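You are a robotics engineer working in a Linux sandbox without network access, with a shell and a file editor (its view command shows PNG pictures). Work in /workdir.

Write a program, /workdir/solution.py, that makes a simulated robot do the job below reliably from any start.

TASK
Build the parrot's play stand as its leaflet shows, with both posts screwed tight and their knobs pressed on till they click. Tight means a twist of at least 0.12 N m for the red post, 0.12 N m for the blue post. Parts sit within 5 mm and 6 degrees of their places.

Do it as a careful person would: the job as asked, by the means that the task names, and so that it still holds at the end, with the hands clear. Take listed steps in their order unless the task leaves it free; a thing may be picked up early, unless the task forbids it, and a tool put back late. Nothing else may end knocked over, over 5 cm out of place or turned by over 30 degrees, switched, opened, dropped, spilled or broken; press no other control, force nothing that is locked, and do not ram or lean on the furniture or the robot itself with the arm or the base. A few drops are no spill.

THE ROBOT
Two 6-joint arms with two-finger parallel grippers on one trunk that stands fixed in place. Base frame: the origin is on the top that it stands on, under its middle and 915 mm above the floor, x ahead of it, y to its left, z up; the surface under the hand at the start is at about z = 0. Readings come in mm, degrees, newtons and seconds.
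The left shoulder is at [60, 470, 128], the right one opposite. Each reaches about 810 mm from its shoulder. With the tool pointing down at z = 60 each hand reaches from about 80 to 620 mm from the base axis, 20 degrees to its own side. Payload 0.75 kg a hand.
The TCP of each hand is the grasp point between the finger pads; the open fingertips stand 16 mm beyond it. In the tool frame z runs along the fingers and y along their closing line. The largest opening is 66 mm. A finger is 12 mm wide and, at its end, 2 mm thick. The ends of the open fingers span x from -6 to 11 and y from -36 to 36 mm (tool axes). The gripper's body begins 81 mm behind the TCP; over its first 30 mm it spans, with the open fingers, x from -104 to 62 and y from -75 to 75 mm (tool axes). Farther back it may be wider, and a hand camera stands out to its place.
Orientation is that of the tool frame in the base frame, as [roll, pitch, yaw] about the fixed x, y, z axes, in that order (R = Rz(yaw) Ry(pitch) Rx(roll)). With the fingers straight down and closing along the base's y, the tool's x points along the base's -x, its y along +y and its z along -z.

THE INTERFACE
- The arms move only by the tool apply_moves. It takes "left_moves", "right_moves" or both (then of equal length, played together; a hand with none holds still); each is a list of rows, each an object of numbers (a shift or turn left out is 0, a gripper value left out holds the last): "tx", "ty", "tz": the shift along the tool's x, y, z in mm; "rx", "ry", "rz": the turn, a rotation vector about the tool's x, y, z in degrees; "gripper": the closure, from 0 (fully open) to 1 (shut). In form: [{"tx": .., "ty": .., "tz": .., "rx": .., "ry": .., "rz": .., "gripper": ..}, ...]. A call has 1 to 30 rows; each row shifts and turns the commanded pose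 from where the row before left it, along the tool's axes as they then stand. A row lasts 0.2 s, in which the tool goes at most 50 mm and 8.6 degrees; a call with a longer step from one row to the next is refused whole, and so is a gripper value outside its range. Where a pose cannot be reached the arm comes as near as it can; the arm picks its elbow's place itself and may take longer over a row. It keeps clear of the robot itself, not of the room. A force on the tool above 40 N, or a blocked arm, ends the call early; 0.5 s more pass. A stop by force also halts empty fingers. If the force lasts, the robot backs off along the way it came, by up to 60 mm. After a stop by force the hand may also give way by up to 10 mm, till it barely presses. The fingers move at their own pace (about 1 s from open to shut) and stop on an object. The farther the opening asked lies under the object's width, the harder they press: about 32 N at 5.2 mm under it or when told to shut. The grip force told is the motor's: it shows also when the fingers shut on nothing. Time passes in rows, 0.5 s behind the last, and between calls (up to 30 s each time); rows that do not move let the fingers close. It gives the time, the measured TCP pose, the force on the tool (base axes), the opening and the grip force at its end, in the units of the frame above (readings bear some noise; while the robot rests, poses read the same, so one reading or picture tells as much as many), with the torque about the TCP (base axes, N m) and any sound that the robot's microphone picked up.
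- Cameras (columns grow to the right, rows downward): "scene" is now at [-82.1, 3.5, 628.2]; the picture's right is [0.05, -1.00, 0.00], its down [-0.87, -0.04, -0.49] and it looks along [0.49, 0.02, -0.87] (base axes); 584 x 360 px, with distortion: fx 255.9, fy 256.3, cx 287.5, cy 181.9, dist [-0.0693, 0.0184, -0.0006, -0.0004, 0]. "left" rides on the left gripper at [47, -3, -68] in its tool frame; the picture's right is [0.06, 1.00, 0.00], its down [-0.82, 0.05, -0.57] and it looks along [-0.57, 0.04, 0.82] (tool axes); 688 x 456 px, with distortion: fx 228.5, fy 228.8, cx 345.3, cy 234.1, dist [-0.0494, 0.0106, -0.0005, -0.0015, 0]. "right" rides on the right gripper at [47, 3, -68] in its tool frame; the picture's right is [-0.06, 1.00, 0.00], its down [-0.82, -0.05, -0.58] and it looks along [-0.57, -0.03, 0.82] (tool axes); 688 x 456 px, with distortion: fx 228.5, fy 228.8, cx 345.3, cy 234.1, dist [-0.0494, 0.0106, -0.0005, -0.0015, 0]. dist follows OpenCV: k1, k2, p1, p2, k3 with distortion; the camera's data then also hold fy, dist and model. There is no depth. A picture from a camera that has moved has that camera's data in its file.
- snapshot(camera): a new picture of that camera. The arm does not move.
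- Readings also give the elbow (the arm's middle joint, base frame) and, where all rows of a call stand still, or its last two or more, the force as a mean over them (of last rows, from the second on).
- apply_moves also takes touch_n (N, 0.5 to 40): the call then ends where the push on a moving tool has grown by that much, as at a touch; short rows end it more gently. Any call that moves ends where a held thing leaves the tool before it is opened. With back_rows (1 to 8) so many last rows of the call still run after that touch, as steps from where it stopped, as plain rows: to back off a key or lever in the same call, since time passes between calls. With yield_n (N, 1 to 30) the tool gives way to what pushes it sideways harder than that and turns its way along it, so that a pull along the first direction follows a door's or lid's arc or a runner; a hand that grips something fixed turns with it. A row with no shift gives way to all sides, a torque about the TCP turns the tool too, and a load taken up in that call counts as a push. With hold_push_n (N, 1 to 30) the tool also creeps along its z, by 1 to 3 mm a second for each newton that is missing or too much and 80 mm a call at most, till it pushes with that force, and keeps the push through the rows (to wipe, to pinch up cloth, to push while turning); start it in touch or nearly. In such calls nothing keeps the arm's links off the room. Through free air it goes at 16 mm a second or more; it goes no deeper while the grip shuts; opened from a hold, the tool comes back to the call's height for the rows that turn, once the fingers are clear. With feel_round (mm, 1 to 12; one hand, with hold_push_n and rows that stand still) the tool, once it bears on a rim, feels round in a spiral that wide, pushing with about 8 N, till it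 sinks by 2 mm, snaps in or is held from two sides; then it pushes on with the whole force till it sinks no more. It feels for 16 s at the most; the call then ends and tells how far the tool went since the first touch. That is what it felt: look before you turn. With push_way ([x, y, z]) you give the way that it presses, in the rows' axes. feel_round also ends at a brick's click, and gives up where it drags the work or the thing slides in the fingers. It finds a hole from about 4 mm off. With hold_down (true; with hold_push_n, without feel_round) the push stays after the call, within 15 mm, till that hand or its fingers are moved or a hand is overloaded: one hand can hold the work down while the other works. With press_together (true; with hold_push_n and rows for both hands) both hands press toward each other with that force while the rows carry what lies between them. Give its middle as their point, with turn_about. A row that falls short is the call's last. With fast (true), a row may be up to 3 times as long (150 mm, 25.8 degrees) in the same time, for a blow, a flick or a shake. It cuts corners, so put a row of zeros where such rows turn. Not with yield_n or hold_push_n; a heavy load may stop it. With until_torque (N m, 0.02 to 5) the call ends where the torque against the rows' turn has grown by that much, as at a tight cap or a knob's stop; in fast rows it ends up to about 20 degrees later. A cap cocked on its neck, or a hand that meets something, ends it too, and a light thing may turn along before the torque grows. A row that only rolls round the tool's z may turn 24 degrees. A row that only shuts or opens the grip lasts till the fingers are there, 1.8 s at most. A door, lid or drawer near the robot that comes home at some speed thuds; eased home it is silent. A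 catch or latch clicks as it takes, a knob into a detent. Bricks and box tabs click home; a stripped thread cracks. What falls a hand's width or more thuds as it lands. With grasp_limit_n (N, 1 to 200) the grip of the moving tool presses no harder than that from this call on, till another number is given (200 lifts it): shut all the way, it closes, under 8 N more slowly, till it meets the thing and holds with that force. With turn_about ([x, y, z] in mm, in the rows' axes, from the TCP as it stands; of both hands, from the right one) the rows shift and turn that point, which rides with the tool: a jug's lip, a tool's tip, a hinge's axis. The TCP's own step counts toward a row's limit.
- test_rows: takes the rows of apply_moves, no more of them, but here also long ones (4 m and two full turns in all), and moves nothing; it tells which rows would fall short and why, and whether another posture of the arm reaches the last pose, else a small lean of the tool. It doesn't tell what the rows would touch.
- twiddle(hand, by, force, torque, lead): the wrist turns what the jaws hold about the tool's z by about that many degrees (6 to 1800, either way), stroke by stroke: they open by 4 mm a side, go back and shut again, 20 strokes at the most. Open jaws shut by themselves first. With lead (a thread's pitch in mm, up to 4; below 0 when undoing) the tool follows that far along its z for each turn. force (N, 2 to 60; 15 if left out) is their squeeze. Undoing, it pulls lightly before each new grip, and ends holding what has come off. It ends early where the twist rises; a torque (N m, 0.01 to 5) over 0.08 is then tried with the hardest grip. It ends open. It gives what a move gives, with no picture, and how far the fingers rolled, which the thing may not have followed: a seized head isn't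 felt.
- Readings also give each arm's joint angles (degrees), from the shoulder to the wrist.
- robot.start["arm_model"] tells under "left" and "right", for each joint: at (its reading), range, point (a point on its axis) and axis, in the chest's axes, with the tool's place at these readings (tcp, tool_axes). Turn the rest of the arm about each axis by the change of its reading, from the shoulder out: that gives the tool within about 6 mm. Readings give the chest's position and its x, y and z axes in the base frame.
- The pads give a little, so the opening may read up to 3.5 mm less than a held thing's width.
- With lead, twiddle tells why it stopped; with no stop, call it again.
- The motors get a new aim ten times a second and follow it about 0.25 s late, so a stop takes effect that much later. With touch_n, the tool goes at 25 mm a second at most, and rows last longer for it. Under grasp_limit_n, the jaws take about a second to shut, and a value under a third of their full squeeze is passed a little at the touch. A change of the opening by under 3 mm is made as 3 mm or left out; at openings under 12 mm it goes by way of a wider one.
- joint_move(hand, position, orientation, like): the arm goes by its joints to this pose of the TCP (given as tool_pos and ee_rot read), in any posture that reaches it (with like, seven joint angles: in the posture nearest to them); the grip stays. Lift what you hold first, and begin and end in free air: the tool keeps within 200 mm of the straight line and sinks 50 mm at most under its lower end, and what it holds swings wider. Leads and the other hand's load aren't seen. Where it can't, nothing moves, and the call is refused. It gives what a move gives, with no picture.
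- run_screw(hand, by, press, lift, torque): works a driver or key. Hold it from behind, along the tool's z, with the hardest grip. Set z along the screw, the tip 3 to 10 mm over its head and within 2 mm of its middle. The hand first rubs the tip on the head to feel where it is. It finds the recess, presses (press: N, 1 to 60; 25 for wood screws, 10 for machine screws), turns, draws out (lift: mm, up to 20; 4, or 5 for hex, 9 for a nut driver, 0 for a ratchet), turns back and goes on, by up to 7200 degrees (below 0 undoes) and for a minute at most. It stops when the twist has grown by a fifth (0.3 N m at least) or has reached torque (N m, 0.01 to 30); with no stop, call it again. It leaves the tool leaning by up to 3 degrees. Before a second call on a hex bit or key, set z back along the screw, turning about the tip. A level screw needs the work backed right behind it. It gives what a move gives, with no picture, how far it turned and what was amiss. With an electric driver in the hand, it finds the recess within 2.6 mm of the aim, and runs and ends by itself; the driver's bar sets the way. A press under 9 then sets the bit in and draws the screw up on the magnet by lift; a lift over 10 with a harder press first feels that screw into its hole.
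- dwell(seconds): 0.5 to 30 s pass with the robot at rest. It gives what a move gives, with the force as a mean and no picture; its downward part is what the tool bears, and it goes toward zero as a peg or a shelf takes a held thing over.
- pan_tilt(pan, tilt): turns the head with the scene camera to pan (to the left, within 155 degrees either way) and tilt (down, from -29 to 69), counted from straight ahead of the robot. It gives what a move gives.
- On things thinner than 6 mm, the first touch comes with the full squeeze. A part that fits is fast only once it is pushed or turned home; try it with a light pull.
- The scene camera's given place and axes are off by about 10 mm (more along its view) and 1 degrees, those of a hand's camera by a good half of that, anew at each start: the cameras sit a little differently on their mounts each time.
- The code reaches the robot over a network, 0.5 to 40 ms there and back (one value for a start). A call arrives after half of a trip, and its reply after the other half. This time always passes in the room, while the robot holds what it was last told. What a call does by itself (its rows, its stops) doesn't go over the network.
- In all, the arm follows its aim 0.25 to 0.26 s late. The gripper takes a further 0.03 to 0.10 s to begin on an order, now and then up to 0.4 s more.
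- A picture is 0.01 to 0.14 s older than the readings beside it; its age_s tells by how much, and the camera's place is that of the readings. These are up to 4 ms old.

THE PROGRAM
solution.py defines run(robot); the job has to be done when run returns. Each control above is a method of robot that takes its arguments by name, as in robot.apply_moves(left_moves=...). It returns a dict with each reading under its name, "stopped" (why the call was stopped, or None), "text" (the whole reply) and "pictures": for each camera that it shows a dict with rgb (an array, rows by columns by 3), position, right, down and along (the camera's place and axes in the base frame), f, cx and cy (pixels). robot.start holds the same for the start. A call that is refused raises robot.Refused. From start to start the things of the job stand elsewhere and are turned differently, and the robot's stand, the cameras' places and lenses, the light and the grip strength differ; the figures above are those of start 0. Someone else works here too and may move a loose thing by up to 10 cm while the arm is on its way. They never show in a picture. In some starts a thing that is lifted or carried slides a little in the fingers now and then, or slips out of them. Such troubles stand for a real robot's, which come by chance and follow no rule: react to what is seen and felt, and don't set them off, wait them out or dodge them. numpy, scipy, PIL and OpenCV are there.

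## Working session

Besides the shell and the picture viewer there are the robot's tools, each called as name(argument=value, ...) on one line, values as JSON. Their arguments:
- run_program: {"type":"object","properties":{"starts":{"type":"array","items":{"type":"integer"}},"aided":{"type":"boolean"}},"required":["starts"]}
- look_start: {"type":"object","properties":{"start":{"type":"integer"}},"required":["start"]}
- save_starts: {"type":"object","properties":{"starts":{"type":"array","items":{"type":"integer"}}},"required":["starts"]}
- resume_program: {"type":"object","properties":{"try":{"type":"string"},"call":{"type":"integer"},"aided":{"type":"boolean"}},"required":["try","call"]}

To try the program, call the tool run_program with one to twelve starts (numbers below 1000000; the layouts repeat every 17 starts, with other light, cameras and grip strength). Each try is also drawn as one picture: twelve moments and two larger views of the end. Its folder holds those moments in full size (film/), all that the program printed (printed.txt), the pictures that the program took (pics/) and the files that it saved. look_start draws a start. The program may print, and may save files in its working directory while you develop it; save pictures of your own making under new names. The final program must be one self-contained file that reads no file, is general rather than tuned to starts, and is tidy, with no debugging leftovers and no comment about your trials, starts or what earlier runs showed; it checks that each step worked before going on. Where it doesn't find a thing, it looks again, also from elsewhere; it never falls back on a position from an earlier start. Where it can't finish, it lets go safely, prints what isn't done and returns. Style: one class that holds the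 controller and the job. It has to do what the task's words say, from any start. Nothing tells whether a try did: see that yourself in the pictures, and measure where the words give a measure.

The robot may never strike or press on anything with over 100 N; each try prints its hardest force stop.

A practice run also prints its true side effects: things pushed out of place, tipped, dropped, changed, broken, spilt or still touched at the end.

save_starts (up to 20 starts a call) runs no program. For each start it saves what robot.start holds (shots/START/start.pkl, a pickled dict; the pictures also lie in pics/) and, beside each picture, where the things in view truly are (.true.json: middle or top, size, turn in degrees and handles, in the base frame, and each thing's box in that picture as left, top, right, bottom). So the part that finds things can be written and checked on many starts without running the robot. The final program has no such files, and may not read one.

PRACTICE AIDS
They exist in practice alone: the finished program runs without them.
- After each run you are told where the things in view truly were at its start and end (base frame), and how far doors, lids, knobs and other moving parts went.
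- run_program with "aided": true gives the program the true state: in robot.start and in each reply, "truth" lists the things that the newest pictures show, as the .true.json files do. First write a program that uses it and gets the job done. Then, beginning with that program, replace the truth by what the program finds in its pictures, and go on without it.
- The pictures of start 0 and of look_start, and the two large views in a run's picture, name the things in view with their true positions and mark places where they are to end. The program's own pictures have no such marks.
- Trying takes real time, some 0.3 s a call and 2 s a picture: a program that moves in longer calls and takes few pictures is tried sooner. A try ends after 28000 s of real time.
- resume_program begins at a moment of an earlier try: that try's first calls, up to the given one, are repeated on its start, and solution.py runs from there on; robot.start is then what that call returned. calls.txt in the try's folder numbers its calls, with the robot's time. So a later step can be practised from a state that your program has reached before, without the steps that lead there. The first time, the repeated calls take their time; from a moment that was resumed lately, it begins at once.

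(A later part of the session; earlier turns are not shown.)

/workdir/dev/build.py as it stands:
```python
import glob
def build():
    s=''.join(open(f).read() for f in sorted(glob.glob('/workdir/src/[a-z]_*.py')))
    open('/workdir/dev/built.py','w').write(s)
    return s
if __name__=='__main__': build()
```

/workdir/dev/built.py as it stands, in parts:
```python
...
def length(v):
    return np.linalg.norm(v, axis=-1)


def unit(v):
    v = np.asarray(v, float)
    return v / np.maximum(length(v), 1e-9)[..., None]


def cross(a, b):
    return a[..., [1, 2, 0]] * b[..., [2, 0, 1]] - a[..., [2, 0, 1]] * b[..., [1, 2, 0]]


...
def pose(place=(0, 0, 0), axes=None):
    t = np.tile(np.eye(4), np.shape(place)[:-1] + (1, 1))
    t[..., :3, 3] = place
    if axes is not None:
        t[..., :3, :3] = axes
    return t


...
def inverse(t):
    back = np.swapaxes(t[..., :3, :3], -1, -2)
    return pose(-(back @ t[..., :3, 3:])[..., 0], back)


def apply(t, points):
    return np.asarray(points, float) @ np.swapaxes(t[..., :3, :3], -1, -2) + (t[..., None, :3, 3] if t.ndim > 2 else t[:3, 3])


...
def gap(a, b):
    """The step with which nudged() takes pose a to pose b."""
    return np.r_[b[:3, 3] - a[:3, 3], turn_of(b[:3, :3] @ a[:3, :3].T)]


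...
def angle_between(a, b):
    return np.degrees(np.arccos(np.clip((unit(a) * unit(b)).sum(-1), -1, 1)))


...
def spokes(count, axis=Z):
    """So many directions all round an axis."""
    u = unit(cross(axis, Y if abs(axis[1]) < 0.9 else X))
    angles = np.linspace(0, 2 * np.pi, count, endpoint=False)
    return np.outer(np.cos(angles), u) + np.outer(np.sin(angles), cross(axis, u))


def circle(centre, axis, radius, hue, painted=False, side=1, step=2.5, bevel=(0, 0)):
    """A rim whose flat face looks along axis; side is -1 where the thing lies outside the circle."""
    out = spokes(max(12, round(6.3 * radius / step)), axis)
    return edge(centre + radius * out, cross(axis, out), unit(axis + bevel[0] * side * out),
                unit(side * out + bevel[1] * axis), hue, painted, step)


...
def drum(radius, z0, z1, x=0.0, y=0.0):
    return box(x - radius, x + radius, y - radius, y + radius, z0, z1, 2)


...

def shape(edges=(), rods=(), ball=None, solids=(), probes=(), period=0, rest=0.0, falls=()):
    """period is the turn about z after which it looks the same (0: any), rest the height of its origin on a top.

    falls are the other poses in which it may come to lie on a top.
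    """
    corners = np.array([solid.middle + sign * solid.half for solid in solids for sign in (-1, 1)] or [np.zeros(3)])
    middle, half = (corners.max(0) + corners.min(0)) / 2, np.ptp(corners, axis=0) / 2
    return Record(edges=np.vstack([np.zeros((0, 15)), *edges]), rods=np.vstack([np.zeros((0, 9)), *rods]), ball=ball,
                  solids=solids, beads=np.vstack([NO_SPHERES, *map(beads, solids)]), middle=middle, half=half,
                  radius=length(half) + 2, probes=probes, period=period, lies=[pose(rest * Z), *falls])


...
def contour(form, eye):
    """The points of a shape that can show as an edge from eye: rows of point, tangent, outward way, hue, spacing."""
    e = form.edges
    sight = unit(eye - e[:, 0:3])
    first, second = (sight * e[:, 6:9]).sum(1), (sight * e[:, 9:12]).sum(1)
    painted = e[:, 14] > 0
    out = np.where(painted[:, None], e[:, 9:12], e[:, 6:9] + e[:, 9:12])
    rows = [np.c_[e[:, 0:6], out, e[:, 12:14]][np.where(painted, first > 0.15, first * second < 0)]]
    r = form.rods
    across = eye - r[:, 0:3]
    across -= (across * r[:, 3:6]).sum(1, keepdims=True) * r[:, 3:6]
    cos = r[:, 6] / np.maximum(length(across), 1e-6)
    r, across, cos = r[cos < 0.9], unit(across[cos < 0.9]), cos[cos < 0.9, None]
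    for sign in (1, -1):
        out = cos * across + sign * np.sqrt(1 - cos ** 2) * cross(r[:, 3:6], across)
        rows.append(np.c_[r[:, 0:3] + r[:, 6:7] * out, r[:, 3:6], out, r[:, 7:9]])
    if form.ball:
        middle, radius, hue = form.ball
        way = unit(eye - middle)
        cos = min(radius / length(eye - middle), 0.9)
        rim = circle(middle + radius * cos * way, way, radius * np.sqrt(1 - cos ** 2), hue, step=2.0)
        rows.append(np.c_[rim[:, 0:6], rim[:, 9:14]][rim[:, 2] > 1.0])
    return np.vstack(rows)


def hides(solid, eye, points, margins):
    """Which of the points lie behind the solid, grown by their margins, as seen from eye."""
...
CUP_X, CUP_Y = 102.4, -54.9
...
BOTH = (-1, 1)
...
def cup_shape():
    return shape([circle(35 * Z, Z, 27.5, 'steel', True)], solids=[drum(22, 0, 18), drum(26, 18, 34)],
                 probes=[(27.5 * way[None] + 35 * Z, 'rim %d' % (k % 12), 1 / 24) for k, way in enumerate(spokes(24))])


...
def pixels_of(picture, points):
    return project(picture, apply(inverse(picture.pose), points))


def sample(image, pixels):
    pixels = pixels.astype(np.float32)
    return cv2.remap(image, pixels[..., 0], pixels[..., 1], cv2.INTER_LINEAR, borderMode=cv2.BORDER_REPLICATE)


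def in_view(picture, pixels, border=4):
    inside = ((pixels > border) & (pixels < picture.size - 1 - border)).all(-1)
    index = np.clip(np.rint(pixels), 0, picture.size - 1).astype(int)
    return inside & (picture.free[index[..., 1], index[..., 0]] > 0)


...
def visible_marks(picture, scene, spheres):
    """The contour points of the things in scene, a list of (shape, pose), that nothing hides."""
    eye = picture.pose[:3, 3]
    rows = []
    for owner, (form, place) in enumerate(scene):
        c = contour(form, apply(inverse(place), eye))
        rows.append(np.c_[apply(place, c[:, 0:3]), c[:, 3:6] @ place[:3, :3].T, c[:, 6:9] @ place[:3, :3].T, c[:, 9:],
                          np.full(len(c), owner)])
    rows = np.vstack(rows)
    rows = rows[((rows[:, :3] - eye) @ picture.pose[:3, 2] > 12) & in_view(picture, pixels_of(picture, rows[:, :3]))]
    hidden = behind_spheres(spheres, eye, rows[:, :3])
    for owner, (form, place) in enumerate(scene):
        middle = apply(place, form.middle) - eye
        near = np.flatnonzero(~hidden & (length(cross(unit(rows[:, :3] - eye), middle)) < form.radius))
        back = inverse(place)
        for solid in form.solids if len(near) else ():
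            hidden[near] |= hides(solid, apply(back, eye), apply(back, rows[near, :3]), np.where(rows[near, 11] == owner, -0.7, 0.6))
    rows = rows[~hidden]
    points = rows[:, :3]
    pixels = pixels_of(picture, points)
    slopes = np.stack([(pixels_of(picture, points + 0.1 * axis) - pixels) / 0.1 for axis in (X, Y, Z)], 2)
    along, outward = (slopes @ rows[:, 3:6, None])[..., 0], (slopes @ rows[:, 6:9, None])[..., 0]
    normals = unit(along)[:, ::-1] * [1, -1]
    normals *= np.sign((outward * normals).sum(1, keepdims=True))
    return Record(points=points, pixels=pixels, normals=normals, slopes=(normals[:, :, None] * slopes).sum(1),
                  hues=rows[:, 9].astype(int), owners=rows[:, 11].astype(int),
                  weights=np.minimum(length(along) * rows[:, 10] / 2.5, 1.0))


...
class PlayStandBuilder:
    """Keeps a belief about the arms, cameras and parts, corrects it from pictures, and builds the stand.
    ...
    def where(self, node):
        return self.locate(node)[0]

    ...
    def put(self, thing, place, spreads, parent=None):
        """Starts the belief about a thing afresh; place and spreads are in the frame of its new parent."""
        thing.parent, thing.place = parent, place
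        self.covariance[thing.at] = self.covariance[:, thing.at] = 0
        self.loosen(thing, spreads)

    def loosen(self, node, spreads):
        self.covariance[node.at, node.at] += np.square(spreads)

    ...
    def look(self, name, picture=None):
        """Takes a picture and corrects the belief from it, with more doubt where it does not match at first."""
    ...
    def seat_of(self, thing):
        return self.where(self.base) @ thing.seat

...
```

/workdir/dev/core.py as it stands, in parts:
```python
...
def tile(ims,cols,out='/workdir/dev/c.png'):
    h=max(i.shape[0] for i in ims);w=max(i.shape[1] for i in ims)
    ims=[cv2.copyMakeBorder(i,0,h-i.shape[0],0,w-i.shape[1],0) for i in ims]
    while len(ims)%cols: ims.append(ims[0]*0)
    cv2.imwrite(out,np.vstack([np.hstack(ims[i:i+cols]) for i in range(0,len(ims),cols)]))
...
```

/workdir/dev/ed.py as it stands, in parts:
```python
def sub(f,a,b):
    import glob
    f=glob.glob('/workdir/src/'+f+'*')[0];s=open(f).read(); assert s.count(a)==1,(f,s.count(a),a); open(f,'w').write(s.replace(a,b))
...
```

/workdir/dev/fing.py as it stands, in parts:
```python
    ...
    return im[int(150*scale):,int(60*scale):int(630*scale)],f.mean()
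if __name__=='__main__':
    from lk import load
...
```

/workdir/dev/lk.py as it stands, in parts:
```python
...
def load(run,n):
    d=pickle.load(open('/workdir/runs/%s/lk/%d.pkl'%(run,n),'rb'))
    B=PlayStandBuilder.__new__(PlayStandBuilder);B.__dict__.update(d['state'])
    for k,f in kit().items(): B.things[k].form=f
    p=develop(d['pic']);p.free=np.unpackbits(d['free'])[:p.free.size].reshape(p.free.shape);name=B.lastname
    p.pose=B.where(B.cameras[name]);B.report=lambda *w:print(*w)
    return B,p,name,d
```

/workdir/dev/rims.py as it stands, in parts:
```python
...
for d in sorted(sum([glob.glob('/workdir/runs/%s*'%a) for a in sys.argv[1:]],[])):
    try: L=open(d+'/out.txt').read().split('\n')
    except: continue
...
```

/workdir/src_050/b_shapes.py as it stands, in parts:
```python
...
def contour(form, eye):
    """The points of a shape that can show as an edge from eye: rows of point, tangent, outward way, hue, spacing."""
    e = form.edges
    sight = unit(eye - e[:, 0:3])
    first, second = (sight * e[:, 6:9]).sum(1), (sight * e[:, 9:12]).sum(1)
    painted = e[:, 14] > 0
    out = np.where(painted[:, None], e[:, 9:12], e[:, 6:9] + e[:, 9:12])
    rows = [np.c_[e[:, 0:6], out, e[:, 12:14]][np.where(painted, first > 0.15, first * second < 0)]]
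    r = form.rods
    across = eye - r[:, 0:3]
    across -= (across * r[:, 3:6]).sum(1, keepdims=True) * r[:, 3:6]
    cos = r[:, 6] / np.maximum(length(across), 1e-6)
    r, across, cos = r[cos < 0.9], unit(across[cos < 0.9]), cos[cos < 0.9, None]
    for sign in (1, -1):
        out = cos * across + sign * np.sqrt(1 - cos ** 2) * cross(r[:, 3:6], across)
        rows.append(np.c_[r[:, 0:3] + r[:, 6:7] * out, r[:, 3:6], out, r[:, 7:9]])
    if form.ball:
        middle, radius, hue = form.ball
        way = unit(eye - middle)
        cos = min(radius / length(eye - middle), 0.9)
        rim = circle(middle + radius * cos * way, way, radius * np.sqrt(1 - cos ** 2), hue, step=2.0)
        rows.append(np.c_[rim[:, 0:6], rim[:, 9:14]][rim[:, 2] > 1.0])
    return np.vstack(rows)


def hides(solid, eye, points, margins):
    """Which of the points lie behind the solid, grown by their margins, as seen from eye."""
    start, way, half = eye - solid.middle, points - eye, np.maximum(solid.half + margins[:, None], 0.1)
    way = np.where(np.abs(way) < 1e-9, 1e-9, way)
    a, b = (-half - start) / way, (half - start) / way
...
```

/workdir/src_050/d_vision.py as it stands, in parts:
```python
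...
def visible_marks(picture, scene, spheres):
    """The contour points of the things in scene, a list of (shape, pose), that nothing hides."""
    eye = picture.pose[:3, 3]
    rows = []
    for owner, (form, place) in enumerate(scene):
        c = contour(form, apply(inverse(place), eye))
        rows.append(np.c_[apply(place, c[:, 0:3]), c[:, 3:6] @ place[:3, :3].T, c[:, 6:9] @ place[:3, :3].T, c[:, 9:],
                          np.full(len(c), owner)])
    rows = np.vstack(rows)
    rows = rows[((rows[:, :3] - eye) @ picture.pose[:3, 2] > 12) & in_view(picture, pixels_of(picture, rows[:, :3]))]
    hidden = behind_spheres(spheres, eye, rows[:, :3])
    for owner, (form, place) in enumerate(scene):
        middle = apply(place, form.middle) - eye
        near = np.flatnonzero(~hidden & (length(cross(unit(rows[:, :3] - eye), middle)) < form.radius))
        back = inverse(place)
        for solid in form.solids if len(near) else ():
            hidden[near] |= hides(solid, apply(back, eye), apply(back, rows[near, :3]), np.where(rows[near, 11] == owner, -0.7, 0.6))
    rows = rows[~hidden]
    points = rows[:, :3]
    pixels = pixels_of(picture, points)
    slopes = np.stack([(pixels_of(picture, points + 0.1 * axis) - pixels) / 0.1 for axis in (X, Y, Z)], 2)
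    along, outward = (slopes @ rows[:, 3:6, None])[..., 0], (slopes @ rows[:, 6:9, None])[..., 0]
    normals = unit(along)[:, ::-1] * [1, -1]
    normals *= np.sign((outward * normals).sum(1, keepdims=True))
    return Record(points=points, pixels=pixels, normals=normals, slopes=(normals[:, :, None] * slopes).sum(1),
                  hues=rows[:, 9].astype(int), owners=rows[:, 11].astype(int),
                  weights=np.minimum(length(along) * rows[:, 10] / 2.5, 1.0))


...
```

```bash
cd /workdir; python3 - <<'EOF'
import sys,glob,pickle,os
os.environ['NOBUILD']='1'
sys.path.insert(0,'/workdir/dev')
from hooks import *
for r in sorted(glob.glob('runs/04[2-9]_*')+glob.glob('runs/050_*')):
    fs=sorted(glob.glob(r+'/lk/*.pkl'),key=lambda f:int(os.path.basename(f)[:-4]))
    if not fs: continue
    d=pickle.load(open(fs[-1],'rb'))
    if not d['truth']: continue
    b=[t for t in d['truth'] if 'base' in t['name']]
    print(r,[(t['centre'],t['tilt']) for t in d['truth'] if 'cup' in t['name']],[(t['centre'],t['yaw']) for t in b])
print(d['truth'][0])
EOF
```

```text
runs/042_start17 [([156.0, -40.0, 43.0], 0), ([360.0, -34.0, 43.0], 0)] [([259.0, -90.0, 18.0], -178.0)]
runs/042_start29 [([174.0, -24.0, 449.0], 42), ([149.0, 200.0, 22.0], 0)] [([220.0, -73.0, 18.0], 9.0)]
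runs/042_start3 [([177.0, 322.0, 22.0], 0), ([166.0, 233.0, 22.0], 0)] [([274.0, -77.0, 18.0], -90.0)]
runs/042_start5 [([211.0, 11.0, 43.0], 0), ([212.0, -191.0, 43.0], 0)] [([266.0, -90.0, 18.0], -90.0)]
runs/042_start6 [([159.0, 308.0, 22.0], 0), ([158.0, 218.0, 22.0], 0)] [([267.0, -90.0, 18.0], -90.0)]
runs/042_start7 [([230.0, -177.0, 43.0], 0), ([237.0, 25.0, 43.0], 0)] [([289.0, -77.0, 18.0], -92.0)]
runs/043_start18 [([181.0, 323.0, 22.0], 0), ([179.0, 233.0, 22.0], 0)] [([265.0, -88.0, 18.0], -91.0)]
runs/043_start19 [([168.0, 288.0, 22.0], 0), ([174.0, 199.0, 22.0], 0)] [([267.0, -90.0, 18.0], -90.0)]
runs/043_start20 [([208.0, 17.0, 43.0], 0), ([211.0, -185.0, 43.0], 0)] [([264.0, -83.0, 18.0], -89.0)]
runs/043_start21 [([95.0, -182.0, 43.0], 0), ([300.0, -181.0, 48.0], 12)] [([198.0, -127.0, 18.0], 0.0)]
runs/043_start23 [([208.0, 12.0, 43.0], 0), ([209.0, -191.0, 43.0], 0)] [([263.0, -89.0, 18.0], -90.0)]
runs/043_start25 [([205.0, -190.0, 43.0], 0), ([210.0, 11.0, 43.0], 0)] [([263.0, -91.0, 18.0], -92.0)]
runs/043_start26 [([172.0, 305.0, 22.0], 0), ([172.0, 215.0, 22.0], 0)] [([277.0, -103.0, 18.0], -94.0)]
runs/043_start27 [([204.0, -188.0, 43.0], 0), ([203.0, 14.0, 43.0], 0)] [([258.0, -86.0, 18.0], -90.0)]
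runs/043_start28 [([209.0, -192.0, 43.0], 0), ([208.0, 10.0, 43.0], 0)] [([264.0, -90.0, 18.0], -89.0)]
runs/043_start6 [([211.0, -190.0, 43.0], 0), ([211.0, 11.0, 43.0], 0)] [([266.0, -89.0, 18.0], -90.0)]
runs/045_start41 [([171.0, 336.0, 22.0], 0), ([155.0, 247.0, 22.0], 0)] [([284.0, -84.0, 18.0], -89.0)]
runs/046_start36 [([169.0, 288.0, 22.0], 0), ([175.0, 198.0, 22.0], 0)] [([268.0, -88.0, 18.0], -90.0)]
runs/046_start38 [([183.0, 290.0, 22.0], 0), ([185.0, 200.0, 22.0], 0)] [([238.0, -112.0, 18.0], -3.0)]
runs/047_start36 [([208.0, -193.0, 43.0], 0), ([209.0, 13.0, 43.0], 0)] [([263.0, -90.0, 18.0], -90.0)]
runs/047_start38 [([183.0, 284.0, 22.0], 0), ([185.0, 194.0, 22.0], 0)] [([236.0, -120.0, 18.0], -4.0)]
runs/048_start42 [([207.0, -190.0, 43.0], 0), ([211.0, 13.0, 43.0], 0)] [([265.0, -90.0, 18.0], -91.0)]
runs/048_start43 [([209.0, 15.0, 43.0], 0), ([211.0, -190.0, 43.0], 0)] [([264.0, -89.0, 18.0], -90.0)]
runs/048_start44 [([201.0, -193.0, 43.0], 0), ([202.0, 14.0, 43.0], 0)] [([257.0, -90.0, 18.0], -90.0)]
runs/048_start45 [([211.0, -193.0, 43.0], 0), ([208.0, 12.0, 43.0], 0)] [([264.0, -89.0, 18.0], -89.0)]
runs/048_start46 [([330.0, -114.0, 43.0], 0), ([129.0, -148.0, 43.0], 0)] [([222.0, -77.0, 18.0], 10.0)]
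runs/048_start47 [([206.0, 14.0, 43.0], 0), ([209.0, -191.0, 43.0], 0)] [([262.0, -88.0, 18.0], -89.0)]
runs/048_start48 [([208.0, 15.0, 43.0], 0), ([209.0, -190.0, 43.0], 0)] [([263.0, -89.0, 18.0], -90.0)]
runs/048_start49 [([208.0, 17.0, 43.0], 0), ([209.0, -188.0, 43.0], 0)] [([263.0, -87.0, 18.0], -90.0)]
runs/048_start50 [([210.0, 14.0, 43.0], 0), ([205.0, -189.0, 43.0], 0)] [([261.0, -89.0, 18.0], -91.0)]
runs/048_start51 [([150.0, -36.0, 43.0], 0), ([355.0, -14.0, 43.0], 0)] [([259.0, -79.0, 18.0], -174.0)]
runs/049_start44 [([190.0, 316.0, 22.0], 0), ([179.0, 226.0, 22.0], 0)] [([257.0, -88.0, 18.0], -90.0)]
runs/049_start46 [([151.0, 290.0, 22.0], 0), ([149.0, 200.0, 22.0], 0)] [([224.0, -74.0, 18.0], 7.0)]
runs/050_start52 [([205.0, -193.0, 43.0], 0), ([211.0, 11.0, 43.0], 0)] [([263.0, -92.0, 18.0], -91.0)]
runs/050_start53 [([168.0, 288.0, 22.0], 0), ([197.0, 152.0, 30.0], 80)] [([263.0, -89.0, 18.0], -91.0)]
runs/050_start54 [([209.0, 16.0, 43.0], 0), ([211.0, -191.0, 43.0], 0)] [([265.0, -87.0, 18.0], -89.0)]
runs/050_start55 [([337.0, -176.0, 46.0], 7), ([132.0, -165.0, 43.0], 0)] [([237.0, -115.0, 18.0], -3.0)]
runs/050_start56 [([211.0, -189.0, 43.0], 0), ([210.0, 17.0, 43.0], 0)] [([265.0, -86.0, 18.0], -90.0)]
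runs/050_start57 [([210.0, -189.0, 43.0], 0), ([211.0, 16.0, 43.0], 0)] [([265.0, -88.0, 18.0], -90.0)]
runs/050_start58 [([226.0, -191.0, 43.0], 0), ([228.0, 13.0, 43.0], 0)] [([281.0, -90.0, 18.0], -91.0)]
runs/050_start59 [([210.0, -190.0, 43.0], 0), ([210.0, 17.0, 43.0], 0)] [([265.0, -87.0, 18.0], -90.0)]
runs/050_start60 [([206.0, -191.0, 43.0], 0), ([205.0, 14.0, 46.0], 7)] [([260.0, -89.0, 18.0], -90.0)]
runs/050_start61 [([203.0, -188.0, 43.0], 0), ([201.0, 18.0, 43.0], 0)] [([256.0, -84.0, 18.0], -89.0)]
runs/050_start62 [([208.0, 13.0, 43.0], 0), ([211.0, -191.0, 43.0], 0)] [([263.0, -90.0, 18.0], -89.0)]
runs/050_start63 [([130.0, -144.0, 43.0], 0), ([333.0, -116.0, 43.0], 0)] [([225.0, -75.0, 18.0], 8.0)]
{'name': 'play stand base', 'centre': [225.0, -75.0, 18.0], 'size': [280.0, 220.0, 35.0], 'yaw': 8.0, 'tilt': 0, 'foot_top_z': [0.0, 35.0]}
```

```bash
cd /workdir; cat > dev/cupv.py <<'EOF'
import sys,glob,pickle,os
os.environ['NOBUILD']='1'
sys.path.insert(0,'/workdir/dev')
from hooks import *
from lk import load
ims=[]
for spec in sys.argv[1:]:
    run,n,name=spec.split(':')
    B,p,cam,d=load(run,int(n))
    t=B.things['cup '+name[0]]
    P=B.where(t) if len(name)==1 else B.seat_of(t)
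    c=pixels_of(p,apply(P,np.array([0,0,20. if len(name)==1 else 5])))
    r=45*230/length(P[:3,3]+20*Z-p.pose[:3,3])
    M=np.array([[r/180,0,c[0]-r],[0,r/180,c[1]-r]])
    im=cv2.warpAffine(np.asarray(d['pic']['rgb'])[...,::-1].copy(),M,(360,360),flags=cv2.INTER_CUBIC|cv2.WARP_INVERSE_MAP)
    cv2.putText(im,spec[4:],(3,15),0,0.5,(0,255,0),1);ims.append(im)
tile(ims,4)
EOF
cat dev/lk.py; python3 dev/cupv.py 050_start60:806:1 050_start60:809:1 050_start60:818:1 050_start60:858:2 050_start55:708:2 050_start55:715:2 050_start55:720:2 050_start55:726:2 050_start60:795:2s 050_start60:861:1 050_start55:691:1 050_start55:695:2
```

```text
from core import *
import hooks
def load(run,n):
    d=pickle.load(open('/workdir/runs/%s/lk/%d.pkl'%(run,n),'rb'))
    B=PlayStandBuilder.__new__(PlayStandBuilder);B.__dict__.update(d['state'])
    for k,f in kit().items(): B.things[k].form=f
    p=develop(d['pic']);p.free=np.unpackbits(d['free'])[:p.free.size].reshape(p.free.shape);name=B.lastname
    p.pose=B.where(B.cameras[name]);B.report=lambda *w:print(*w)
    return B,p,name,d
```

View /workdir/dev/c.png

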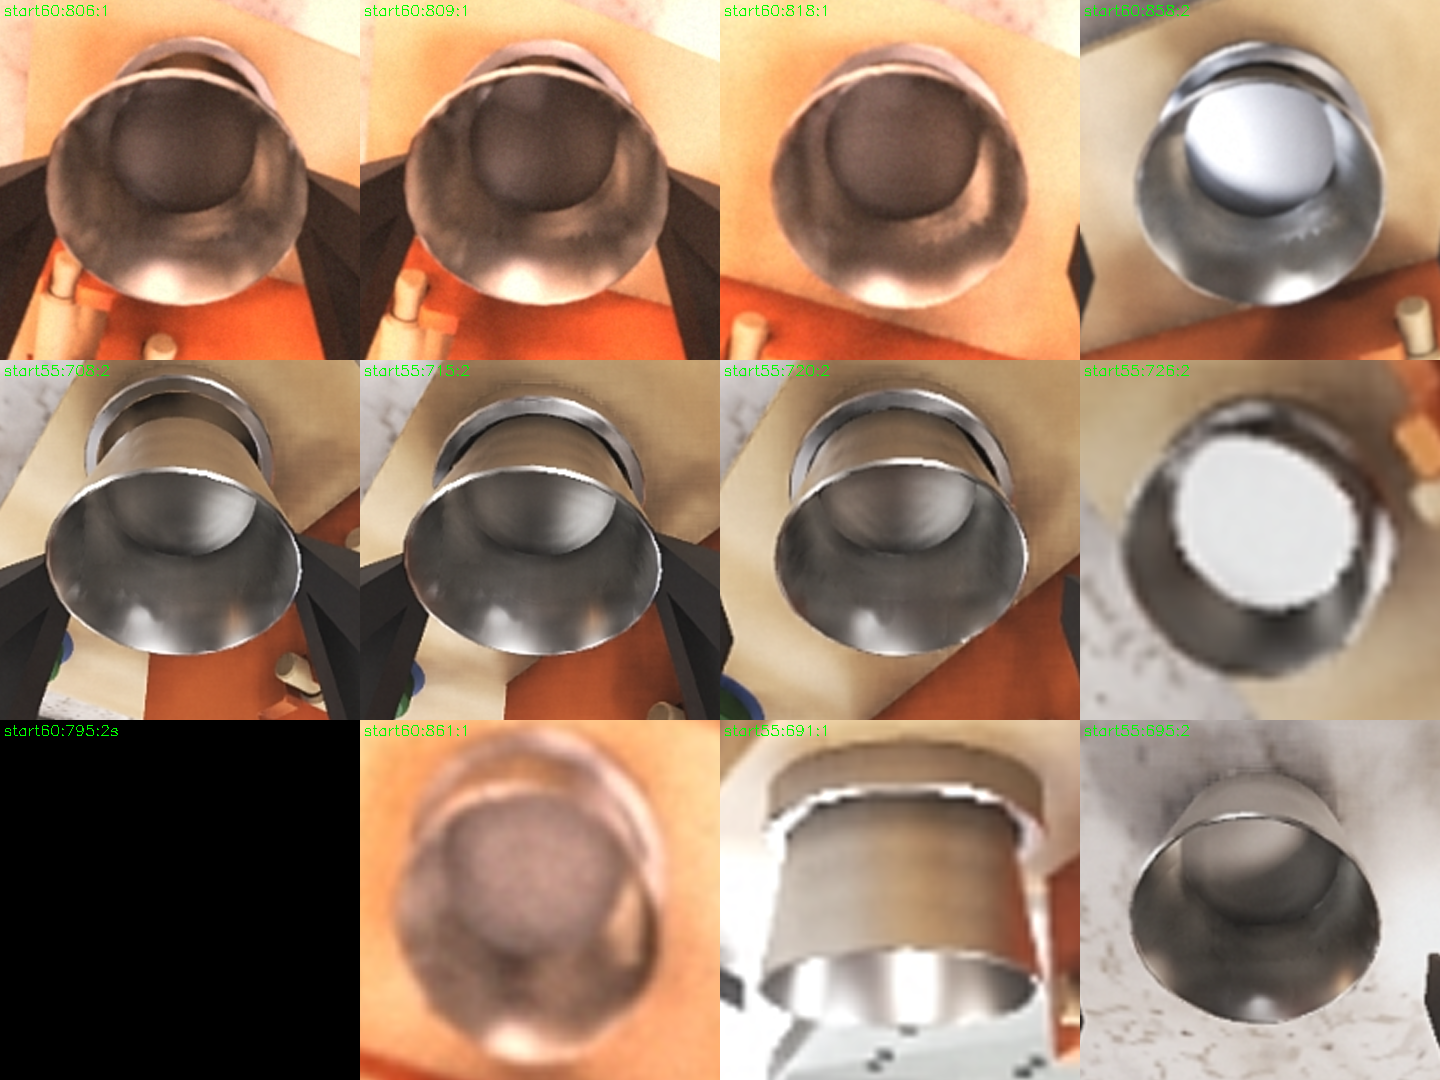

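```bash
cd /workdir; cat > dev/cupfit.py <<'EOF'
import sys,glob,pickle,os,re
os.environ['NOBUILD']='1'
sys.path.insert(0,'/workdir/dev')
from hooks import *
from lk import load
import built
cases=[]
for r in sorted(glob.glob('/workdir/runs/04[2-9]_*')+glob.glob('/workdir/runs/05*')):
    if not os.path.exists(r+'/out.txt'): continue
    for l in open(r+'/out.txt'):
        m=re.match(r'\s*(\d+).*DONE (cup \d)',l)
        if m and os.path.exists(r+'/lk/%s.pkl'%m[1]): cases.append((os.path.basename(r),int(m[1]),m[2]))
def profile():
    # edge strength over (radius,height) of circles round the fitted cup
    acc=0
    for run,n,name in cases:
        B,p,cam,d=load(run,n);t=B.things[name]
        tr=min([u for u in d['truth'] if 'cup' in u['name']],key=lambda u:length(np.array(u['centre'])-B.where(t)[:3,3]))
        if tr['tilt']: continue
        B.put(t,B.things[name].seat,(2,2,.3,.1,.1,0),B.base);PlayStandBuilder.look(B,cam,p)
        P=B.where(t);eye=apply(inverse(P),p.pose[:3,3]);rs=np.arange(16,26,.25);zs=np.arange(-3,8,.5);S=np.zeros((len(zs),len(rs)))
        for i,z in enumerate(zs):
            for j,r in enumerate(rs):
                w=spokes(60);pts=r*w+z*Z
                top=pts+(eye-pts)*((35-z)/(eye[2]-z));ok=length(top[:,:2])<24
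                a=sample(p.rgb,pixels_of(p,apply(P,pts+.4*w))[None])[0];b=sample(p.rgb,pixels_of(p,apply(P,pts-.4*w))[None])[0]
                S[i,j]=np.minimum(length(a-b),25)[ok].mean() if ok.sum()>5 else 0
        acc=acc+S/max(S.max(),1e-6)
    np.set_printoptions(linewidth=250);print(rs[8:32])
    for z,row in zip(zs,acc): print(z,(row[8:32]/acc.max()*99).astype(int))
if __name__=='__main__': print(len(cases));profile()
EOF
time python3 dev/cupfit.py
```

```text
64
[18.   18.25 18.5  18.75 19.   19.25 19.5  19.75 20.   20.25 20.5  20.75 21.   21.25 21.5  21.75 22.   22.25 22.5  22.75 23.   23.25 23.5  23.75]
-3.0 [50 51 52 53 53 53 54 55 58 61 65 68 72 76 80 83 84 83 80 75 69 61 54 48]
-2.5 [51 52 53 53 53 53 53 55 58 61 65 70 76 81 84 86 86 83 78 71 63 55 49 45]
-2.0 [52 53 53 53 53 53 53 54 57 61 67 74 81 85 88 88 86 81 75 66 56 49 45 43]
-1.5 [53 53 53 53 53 53 52 53 57 62 70 79 85 89 90 89 85 78 69 58 50 45 43 41]
-1.0 [53 54 55 54 53 52 51 52 57 64 75 83 89 92 92 89 83 74 62 52 46 42 41 40]
-0.5 [55 56 55 54 53 50 49 51 58 69 80 88 93 94 92 87 79 66 54 47 42 40 40 40]
0.0 [56 56 56 54 51 48 47 51 61 74 85 92 95 95 92 84 72 58 48 42 40 39 39 40]
0.5 [57 56 55 53 49 46 46 54 66 79 89 95 97 95 90 78 63 50 43 40 38 38 39 40]
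1.0 [57 56 54 51 47 44 49 59 72 84 93 97 98 93 84 69 54 44 39 38 38 38 39 41]
1.5 [57 55 52 48 45 46 53 64 77 88 96 99 96 89 75 59 47 40 37 37 38 39 40 42]
2.0 [55 53 49 46 45 49 58 69 81 92 97 98 92 80 65 51 42 38 37 38 39 40 41 42]
2.5 [53 50 47 46 49 55 63 74 85 93 96 94 85 71 57 46 40 38 38 39 40 41 42 42]
3.0 [51 49 47 49 54 60 69 77 86 92 93 87 76 64 52 43 40 39 39 40 41 41 42 41]
3.5 [49 48 49 53 59 65 71 78 85 89 87 79 68 58 49 43 41 40 40 41 41 41 41 40]
4.0 [49 50 53 58 63 68 73 78 82 83 79 72 63 55 48 43 42 41 41 41 41 40 40 39]
4.5 [51 53 57 62 66 69 72 76 77 76 73 67 60 53 48 44 43 42 41 40 40 39 39 39]
5.0 [53 56 60 64 67 69 71 72 72 70 68 64 58 52 48 45 43 42 41 40 39 38 38 38]
5.5 [56 59 62 65 67 69 69 67 67 66 65 61 57 52 49 46 43 41 39 38 38 38 38 38]
6.0 [58 61 64 66 67 67 64 63 63 63 62 60 56 53 49 46 43 40 38 37 37 37 37 38]
6.5 [60 63 65 66 66 63 60 59 59 60 60 59 56 53 50 46 42 39 37 37 37 37 37 38]
7.0 [62 64 65 65 63 59 57 56 56 58 59 58 57 54 49 45 40 38 36 36 36 36 37 39]
7.5 [63 64 64 62 59 56 54 53 55 56 58 58 57 53 49 44 39 37 36 35 38 38 39 41]
real	0m27.266s
user	0m45.617s
sys	0m0.292s
```

```bash
cd /workdir; cat > dev/seatfit.py <<'EOF'
from cupfit import *
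acc=0;cnt=0;ims=[]
for run,n,name in cases:
    L=open('/workdir/runs/%s/out.txt'%run).read().split('\n')
    h=[int(l.split()[0]) for l in L if 'CHECKPOINT hover' in l and int(l.split()[0])<n][-1]
    B,p,cam,d=load(run,h);t=B.things[name];PlayStandBuilder.look(B,cam,p)
    P=B.seat_of(t);eye=apply(inverse(P),p.pose[:3,3]);rs=np.arange(21,33,.5);zs=np.arange(0,13,1.);S=np.zeros((len(zs),len(rs)))
    for i,z in enumerate(zs):
        for j,r in enumerate(rs):
            w=spokes(60);pts=r*w+z*Z;W=apply(P,pts);Q=inverse(B.where(t))
            ok=in_view(p,pixels_of(p,W))&~np.any([hides(s,apply(Q,p.pose[:3,3]),apply(Q,W),np.full(60,2.5)) for s in t.form.solids],0)
            a=sample(p.rgb,pixels_of(p,apply(P,pts+.4*w))[None])[0];b=sample(p.rgb,pixels_of(p,apply(P,pts-.4*w))[None])[0]
            S[i,j]=np.minimum(length(a-b),50)[ok].mean() if ok.sum()>5 else 0
    acc=acc+S/max(S.max(),1e-6)
np.set_printoptions(linewidth=250);print(rs)
for z,row in zip(zs,acc): print(z,(row/acc.max()*99).astype(int))
EOF
cd dev; time python3 seatfit.py
```

```text
[21.  21.5 22.  22.5 23.  23.5 24.  24.5 25.  25.5 26.  26.5 27.  27.5 28.  28.5 29.  29.5 30.  30.5 31.  31.5 32.  32.5]
0.0 [25 26 30 49 73 79 81 75 74 72 76 76 79 83 82 79 76 67 61 56 47 38 33 30]
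1.0 [21 25 27 40 63 82 88 78 77 73 75 76 80 84 82 79 78 69 61 56 48 38 32 30]
2.0 [19 20 24 33 56 82 91 84 74 74 76 76 78 83 85 79 78 72 61 56 48 38 32 30]
3.0 [19 18 20 26 50 77 92 89 77 75 76 78 79 82 86 80 78 72 62 55 48 39 33 30]
4.0 [18 18 18 21 36 70 87 92 80 78 77 77 80 83 86 82 78 74 62 56 48 39 33 31]
5.0 [16 18 18 19 28 59 85 92 84 75 76 78 81 86 87 84 80 75 63 55 47 40 33 31]
6.0 [14 14 16 19 24 52 80 90 87 74 75 74 81 90 88 86 82 76 64 53 46 39 33 31]
7.0 [12 14 14 14 20 41 78 90 88 75 73 72 76 90 91 93 85 77 64 52 45 38 33 31]
8.0 [11 13 13 14 15 27 70 92 91 78 64 67 72 89 92 98 93 78 64 51 45 39 33 31]
9.0 [11 12 14 15 15 20 51 89 97 88 64 62 62 86 99 95 97 81 65 52 46 39 33 31]
10.0 [10 10 13 13 16 19 37 76 97 94 70 60 59 77 96 96 96 83 67 55 47 40 34 31]
11.0 [10 10 11 14 15 19 30 66 87 92 76 64 61 74 91 91 93 83 69 58 49 42 36 32]
12.0 [ 9 10 11 13 15 19 27 55 83 88 79 62 64 73 89 89 88 80 68 61 51 44 39 33]
real	0m29.889s
user	0m46.928s
sys	0m0.262s
```

```bash
cd /workdir; cat dev/ed.py; python3 - <<'EOF'
import sys; sys.path.insert(0,'dev')
from ed import *
sub('b_',"def shape(edges=(), rods=(), ball=None, solids=(), probes=(), period=0, rest=0.0, falls=()):\n    \"\"\"period is the turn about z after which it looks the same (0: any), rest the height of its origin on a top.\n\n    falls are the other poses in which it may come to lie on a top.\n",
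"def shape(edges=(), rods=(), ball=None, mouth=None, solids=(), probes=(), period=0, rest=0.0, falls=()):\n    \"\"\"period is the turn about z after which it looks the same (0: any), rest the height of its origin on a top.\n\n    falls are the other poses in which it may come to lie on a top.  The painted edges of a vessel show only through\n    its mouth, which is given by its radius and height.\n")
sub('b_',"ball=ball,\n","ball=ball, mouth=mouth,\n")
sub('b_',"    rows = [np.c_[e[:, 0:6], out, e[:, 12:14]][np.where(painted, first > 0.15, first * second < 0)]]\n",
"""    if form.mouth:
        radius, height = form.mouth
        crossings = e[:, :2] + sight[:, :2] * (height - e[:, 2:3]) / np.maximum(sight[:, 2:], 1e-3)
        first *= (length(crossings) < radius) | (e[:, 2] >= height) | ~painted
    rows = [np.c_[e[:, 0:6], out, e[:, 12:14]][np.where(painted, first > 0.15, first * second < 0)]]
""")
sub('d_',"        near = np.flatnonzero(~hidden & (length(cross(unit(rows[:, :3] - eye), middle)) < form.radius))\n",
"""        near = np.flatnonzero(~hidden & (length(cross(unit(rows[:, :3] - eye), middle)) < form.radius)
                              & ((rows[:, 11] != owner) | (form.mouth is None)))
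""")
sub('c_',"    return shape([circle(35 * Z, Z, 27.5, 'steel', True)], solids=[drum(22, 0, 18), drum(26, 18, 34)],\n",
"    return shape([circle(35 * Z, Z, 27.5, 'steel', True), circle(1.5 * Z, Z, 20.75, 'steel', True)], mouth=(24.5, 35),\n                 solids=[drum(23.3, 0, 17), drum(26.5, 17, 34.5)],\n")
EOF
python3 dev/build.py
cat > dev/cupfit2.py <<'EOF'
from cupfit import *
from multiprocessing import Pool
def one(c):
    run,n,name=c;o=[]
    for variant in range(4):
        B,p,cam,d=load(run,n);t=B.things[name]
        tr=min([u for u in d['truth'] if 'cup' in u['name']],key=lambda u:length(np.array(u['centre'])-B.where(t)[:3,3]))
        if variant==0: t.form.edges=t.form.edges[t.form.edges[:,2]>30]
        if variant>=2:
            B.base.form.edges=np.vstack([B.base.form.edges]+[circle(np.array([s*CUP_X,CUP_Y,35]),Z,r,'steel',True) for s in BOTH for r in ([28.6],[25,28.6])[variant-2]])
        B.loosen(t,(1,1,1.5,4,4,0));PlayStandBuilder.look(B,cam,p)
        g=gap(B.seat_of(t),B.where(t));o.append((g[2],angle_between(B.where(t)[:3,2],B.where(B.base)[:3,2]),length(g[:2]),t.share))
    return tr['tilt'],np.array(o)
R=Pool(4).map(one,cases)
for c,(tilt,o) in zip(cases,R):
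    if tilt or o[1:,1].max()>2.5 or abs(o[1:,0]).max()>1.8: print(c,tilt,' | '.join('%.1f %.1f %.1f %.2f'%tuple(x) for x in o))
F=np.array([o for t,o in R if not t]);print(F.mean(0).round(2));print(F.std(0).round(2));print(F.max(0).round(2));print(F.min(0).round(2))
EOF
cd dev; time python3 cupfit2.py
```

```text
def sub(f,a,b):
    import glob
    f=glob.glob('/workdir/src/'+f+'*')[0];s=open(f).read(); assert s.count(a)==1,(f,s.count(a),a); open(f,'w').write(s.replace(a,b))
def method(f,name,text):
    """Replaces a method or function by text (empty: removes it)."""
    import glob,re
    f=glob.glob('/workdir/src/'+f+'*')[0];s=open(f).read()
    m=re.search(r'^( *)def %s\('%name,s,re.M) if not re.search(r'^(    |)def %s\('%name,s,re.M) else re.search(r'^(    |)def %s\('%name,s,re.M)
    ind=len(m.group(1));e=re.search(r'\n+(?= {0,%d}[^ \n])|\n*\Z'%ind,s[m.end():])
    open(f,'w').write(s[:m.start()]+text.strip('\n')+s[m.end()+e.start():] if text else s[:m.start()]+s[m.end()+e.end():])
('042_start7', 693, 'cup 1') 0 -1.3 0.4 1.0 0.72 | -1.3 0.4 1.0 0.72 | -0.9 2.5 2.2 0.77 | -1.1 1.3 1.6 0.72
('042_start7', 745, 'cup 2') 0 -1.8 3.8 3.5 0.80 | -1.8 3.8 3.5 0.80 | -1.8 3.8 3.5 0.77 | -1.8 3.8 3.5 0.78
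('043_start21', 786, 'cup 1') 0 -2.2 4.1 2.6 0.88 | -2.2 4.1 2.6 0.88 | -2.2 4.2 2.6 0.88 | -2.1 4.2 2.6 0.88
('043_start21', 836, 'cup 2') 12 1.1 9.3 1.3 0.78 | 1.1 9.3 1.3 0.78 | 1.2 9.4 1.1 0.77 | 1.2 9.3 1.2 0.77
('043_start27', 655, 'cup 1') 0 -0.6 4.2 2.7 0.72 | -0.6 4.2 2.7 0.72 | -0.6 4.2 2.7 0.72 | -0.6 4.2 2.7 0.74
('043_start27', 697, 'cup 2') 0 -1.7 4.7 2.2 0.86 | -1.7 4.7 2.2 0.86 | -1.7 4.7 2.3 0.86 | -1.7 4.6 2.2 0.86
('043_start6', 670, 'cup 1') 0 -0.7 2.3 1.2 0.84 | -0.7 2.3 1.2 0.84 | -0.5 2.6 1.5 0.87 | -0.6 2.4 1.4 0.86
('047_start36', 861, 'cup 1') 0 -0.5 3.1 1.5 0.84 | -0.5 3.1 1.5 0.84 | -0.5 3.1 1.5 0.86 | -0.6 3.0 1.4 0.83
('047_start36', 928, 'cup 2') 0 -0.5 5.0 2.0 0.78 | -0.5 5.0 2.0 0.78 | -0.5 5.0 2.0 0.78 | -0.6 5.1 2.0 0.78
('048_start44', 715, 'cup 2') 0 -2.4 4.1 2.9 0.87 | -2.4 4.1 2.9 0.87 | -2.4 4.2 2.9 0.86 | -2.4 4.2 2.9 0.86
('048_start45', 653, 'cup 2') 0 -1.4 3.7 1.2 0.81 | -1.4 3.7 1.2 0.81 | -1.5 4.0 1.2 0.84 | -1.5 4.0 1.2 0.84
('048_start46', 644, 'cup 1') 0 -1.7 3.7 1.3 0.75 | -1.7 3.7 1.3 0.75 | -1.7 3.7 1.3 0.74 | -1.7 3.7 1.3 0.75
('048_start46', 688, 'cup 2') 0 -1.8 2.6 1.3 0.94 | -1.8 2.6 1.3 0.94 | -1.8 2.5 1.3 0.94 | -1.8 2.5 1.3 0.94
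('050_start52', 646, 'cup 2') 0 -1.9 2.6 1.8 0.81 | -1.9 2.6 1.8 0.81 | -1.8 2.5 1.7 0.80 | -1.8 2.4 1.7 0.78
('050_start55', 720, 'cup 2') 7 0.7 5.8 1.7 0.96 | 0.7 5.8 1.7 0.96 | 0.7 5.8 1.7 0.96 | 0.7 5.8 1.6 0.96
('050_start56', 670, 'cup 2') 0 -1.8 3.2 2.0 0.83 | -1.8 3.2 2.0 0.83 | -1.9 3.3 2.1 0.84 | -1.9 3.2 2.0 0.84
('050_start57', 672, 'cup 1') 0 -0.5 2.8 2.0 0.90 | -0.5 2.8 2.0 0.90 | -0.5 2.8 2.1 0.90 | -0.5 2.5 1.9 0.87
('050_start57', 718, 'cup 2') 0 -1.9 1.8 1.6 0.90 | -1.9 1.8 1.6 0.90 | -1.8 1.7 1.6 0.88 | -1.8 1.7 1.6 0.88
('050_start59', 654, 'cup 1') 0 -0.7 2.9 1.9 0.83 | -0.7 2.9 1.9 0.83 | -0.7 2.9 2.0 0.83 | -0.8 2.9 2.0 0.83
('050_start59', 702, 'cup 2') 0 -1.9 1.7 0.9 0.67 | -1.9 1.7 0.9 0.67 | -1.9 1.8 0.8 0.65 | -2.0 1.8 1.1 0.68
('050_start60', 818, 'cup 1') 7 -0.4 2.0 0.5 0.86 | -0.4 2.0 0.5 0.86 | -0.4 2.1 0.6 0.86 | -0.4 2.0 0.6 0.86
('050_start60', 858, 'cup 2') 0 -0.4 3.1 0.5 0.78 | -0.4 3.1 0.5 0.78 | -1.0 3.0 1.1 0.75 | -1.0 3.2 1.1 0.80
('050_start61', 663, 'cup 2') 0 -2.2 4.4 2.7 0.91 | -2.2 4.4 2.7 0.91 | -2.2 4.3 2.7 0.91 | -2.2 4.4 2.7 0.91
[[-1.06  1.87  1.45  0.85]
 [-1.06  1.87  1.45  0.85]
 [-1.05  1.95  1.51  0.85]
 [-1.07  1.92  1.5   0.85]]
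[[0.6  1.21 0.77 0.07]
 [0.6  1.21 0.77 0.07]
 [0.6  1.2  0.76 0.07]
 [0.6  1.2  0.76 0.07]]
[[0.13 4.98 3.6  0.99]
 [0.13 4.98 3.6  0.99]
 [0.1  4.99 3.61 0.99]
 [0.14 5.12 3.58 0.99]]
[[-2.38  0.21  0.17  0.67]
 [-2.38  0.21  0.17  0.67]
 [-2.38  0.22  0.43  0.65]
 [-2.38  0.19  0.31  0.67]]
real	1m56.109s
user	3m48.811s
sys	0m0.983s
```

```bash
cd /workdir; cp src_050/b_shapes.py src_050/d_vision.py src/; python3 - <<'EOF'
import sys; sys.path.insert(0,'dev')
from ed import *
sub('b_',"def shape(edges=(), rods=(), ball=None, solids=(), probes=(), period=0, rest=0.0, falls=()):\n    \"\"\"period is the turn about z after which it looks the same (0: any), rest the height of its origin on a top.\n\n    falls are the other poses in which it may come to lie on a top.\n",
"def shape(edges=(), rods=(), ball=None, well=None, solids=(), probes=(), period=0, rest=0.0, falls=()):\n    \"\"\"period is the turn about z after which it looks the same (0: any), rest the height of its origin on a top.\n\n    falls are the other poses in which it may come to lie on a top.  A well is an edge inside the thing, with the\n    radius and height of the mouth through which it shows.\n")
sub('b_',"ball=ball,\n","ball=ball, well=well,\n")
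sub('b_',"""rows of point, tangent, outward way, hue, spacing.\"\"\"""","""rows of point, tangent, outward way, hue, spacing,
    and the point at which its line of sight leaves the shape.
    \"\"\"""")
sub('b_',"""        rows.append(np.c_[rim[:, 0:6], rim[:, 9:14]][rim[:, 2] > 1.0])
    return np.vstack(rows)
""","""        rows.append(np.c_[rim[:, 0:6], rim[:, 9:14]][rim[:, 2] > 1.0])
    rows = [np.c_[some, some[:, 0:3]] for some in rows]
    if form.well and eye[2] > form.well[2]:
        floor, radius, height = form.well
        exits = floor[:, 0:3] + (eye - floor[:, 0:3]) * (height - floor[:, 2:3]) / (eye[2] - floor[:, 2:3])
        rows.append(np.c_[floor[:, 0:6], floor[:, 9:14], exits][length(exits[:, :2]) < radius])
    return np.vstack(rows)
""")
sub('d_',"""c[:, 6:9] @ place[:3, :3].T, c[:, 9:],
                          np.full(len(c), owner)])""","""c[:, 6:9] @ place[:3, :3].T, c[:, 9:11],
                          np.full(len(c), owner), apply(place, c[:, 11:])])""")
sub('d_',"apply(back, rows[near, :3])","apply(back, rows[near, 12:])")
sub('c_',"[circle(35 * Z, Z, 27.5, 'steel', True), circle(1.5 * Z, Z, 20.75, 'steel', True)], mouth=(24.5, 35),","[circle(35 * Z, Z, 27.5, 'steel', True)], well=(circle(1.5 * Z, Z, 20.75, 'steel'), 24.5, 35),")
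EOF
python3 dev/build.py; cd dev; sed -i "s/if variant==0: t.form.edges=.*/if variant==0: t.form.well=None/" cupfit2.py;  time python3 cupfit2.py
```

```text
('042_start5', 670, 'cup 1') 0 -0.9 2.1 1.1 0.87 | -2.0 0.3 0.2 0.77 | -1.8 0.4 0.3 0.78 | -1.8 0.4 0.4 0.78
('042_start7', 745, 'cup 2') 0 -1.8 3.8 3.5 0.80 | -3.3 0.3 1.7 0.63 | -3.3 0.1 1.7 0.66 | -3.3 0.3 1.7 0.63
('043_start20', 624, 'cup 1') 0 -1.5 1.0 1.7 0.86 | -2.3 0.5 1.2 0.76 | -2.3 0.5 1.2 0.76 | -2.3 0.5 1.2 0.76
('043_start21', 786, 'cup 1') 0 -2.2 4.1 2.6 0.88 | -3.9 0.6 1.8 0.77 | -3.9 0.6 1.8 0.77 | -3.9 0.5 1.8 0.76
('043_start21', 836, 'cup 2') 12 1.1 9.3 1.3 0.78 | 3.0 11.2 1.0 0.82 | 3.0 11.3 1.0 0.83 | 3.0 11.3 1.1 0.82
('043_start25', 661, 'cup 1') 0 -1.2 0.5 1.5 0.75 | -1.8 0.4 1.2 0.81 | -1.8 0.4 1.2 0.80 | -1.8 0.3 1.2 0.80
('043_start25', 707, 'cup 2') 0 -1.6 1.5 0.8 0.83 | -1.9 0.4 0.6 0.87 | -1.9 0.4 0.6 0.86 | -1.9 0.4 0.6 0.86
('043_start27', 697, 'cup 2') 0 -1.7 4.7 2.2 0.86 | -1.9 0.4 0.4 0.79 | -2.0 0.4 0.4 0.76 | -2.0 0.4 0.4 0.77
('047_start36', 928, 'cup 2') 0 -0.5 5.0 2.0 0.78 | -2.7 0.4 0.5 0.71 | -2.1 0.1 0.3 0.72 | -2.1 0.1 0.3 0.72
('048_start42', 692, 'cup 2') 0 -1.6 2.2 3.1 0.88 | -3.6 0.7 1.7 0.72 | -3.6 0.7 1.7 0.72 | -3.6 0.7 1.7 0.72
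('048_start44', 658, 'cup 1') 0 -1.6 1.1 0.5 0.88 | -2.1 0.3 0.3 0.81 | -2.1 0.4 0.4 0.82 | -2.2 0.3 0.3 0.83
('048_start44', 715, 'cup 2') 0 -2.4 4.1 2.9 0.87 | -3.5 0.4 1.1 0.64 | -3.5 0.3 1.1 0.64 | -3.6 0.4 1.1 0.65
('048_start45', 653, 'cup 2') 0 -1.4 3.7 1.2 0.81 | -2.4 0.3 0.9 0.70 | -2.4 0.4 0.9 0.71 | -2.4 0.3 0.9 0.70
('048_start46', 644, 'cup 1') 0 -1.7 3.7 1.3 0.75 | -3.3 0.6 0.7 0.63 | -3.3 1.1 0.7 0.63 | -3.3 0.9 0.7 0.62
('048_start46', 688, 'cup 2') 0 -1.8 2.6 1.3 0.94 | -2.3 0.5 1.1 0.86 | -2.2 0.5 1.0 0.88 | -2.2 0.5 1.0 0.88
('048_start48', 808, 'cup 1') 0 -1.2 1.0 1.4 0.86 | -2.2 0.2 0.7 0.85 | -2.2 0.2 0.7 0.85 | -2.2 0.2 0.7 0.85
('050_start52', 646, 'cup 2') 0 -1.9 2.6 1.8 0.81 | -3.2 0.4 0.5 0.68 | -3.2 0.4 0.6 0.67 | -3.2 0.4 0.6 0.67
('050_start55', 720, 'cup 2') 7 0.7 5.8 1.7 0.96 | 0.4 6.1 1.8 0.89 | 0.4 6.1 1.8 0.89 | 0.4 6.1 1.9 0.89
('050_start56', 670, 'cup 2') 0 -1.8 3.2 2.0 0.83 | -2.4 0.2 1.2 0.81 | -2.4 0.3 1.2 0.81 | -2.4 0.2 1.2 0.81
('050_start57', 718, 'cup 2') 0 -1.9 1.8 1.6 0.90 | -2.1 0.1 1.9 0.83 | -2.1 0.1 1.9 0.85 | -2.1 0.1 1.9 0.84
('050_start58', 599, 'cup 1') 0 -1.7 1.5 1.3 0.91 | -2.0 0.3 0.7 0.84 | -1.9 0.3 0.7 0.85 | -1.9 0.3 0.7 0.85
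('050_start60', 818, 'cup 1') 7 -0.4 2.0 0.5 0.86 | -0.6 6.5 2.3 0.80 | -0.5 6.5 2.4 0.80 | -0.6 6.5 2.3 0.80
('050_start61', 663, 'cup 2') 0 -2.2 4.4 2.7 0.91 | -3.3 0.9 1.1 0.74 | -3.3 0.9 1.1 0.71 | -3.2 0.8 1.2 0.72
[[-1.06  1.87  1.45  0.85]
 [-1.55  0.62  1.04  0.81]
 [-1.53  0.62  1.04  0.81]
 [-1.53  0.62  1.05  0.81]]
[[0.6  1.21 0.77 0.07]
 [0.94 0.31 0.65 0.08]
 [0.93 0.32 0.66 0.08]
 [0.92 0.32 0.66 0.08]]
[[0.13 4.98 3.6  0.99]
 [0.09 1.44 3.52 0.97]
 [0.05 1.45 3.46 0.97]
 [0.03 1.44 3.45 0.97]]
[[-2.38  0.21  0.17  0.67]
 [-3.95  0.11  0.02  0.63]
 [-3.95  0.09  0.04  0.63]
 [-3.9   0.11  0.03  0.62]]
real	1m53.370s
user	3m43.232s
sys	0m0.947s
```

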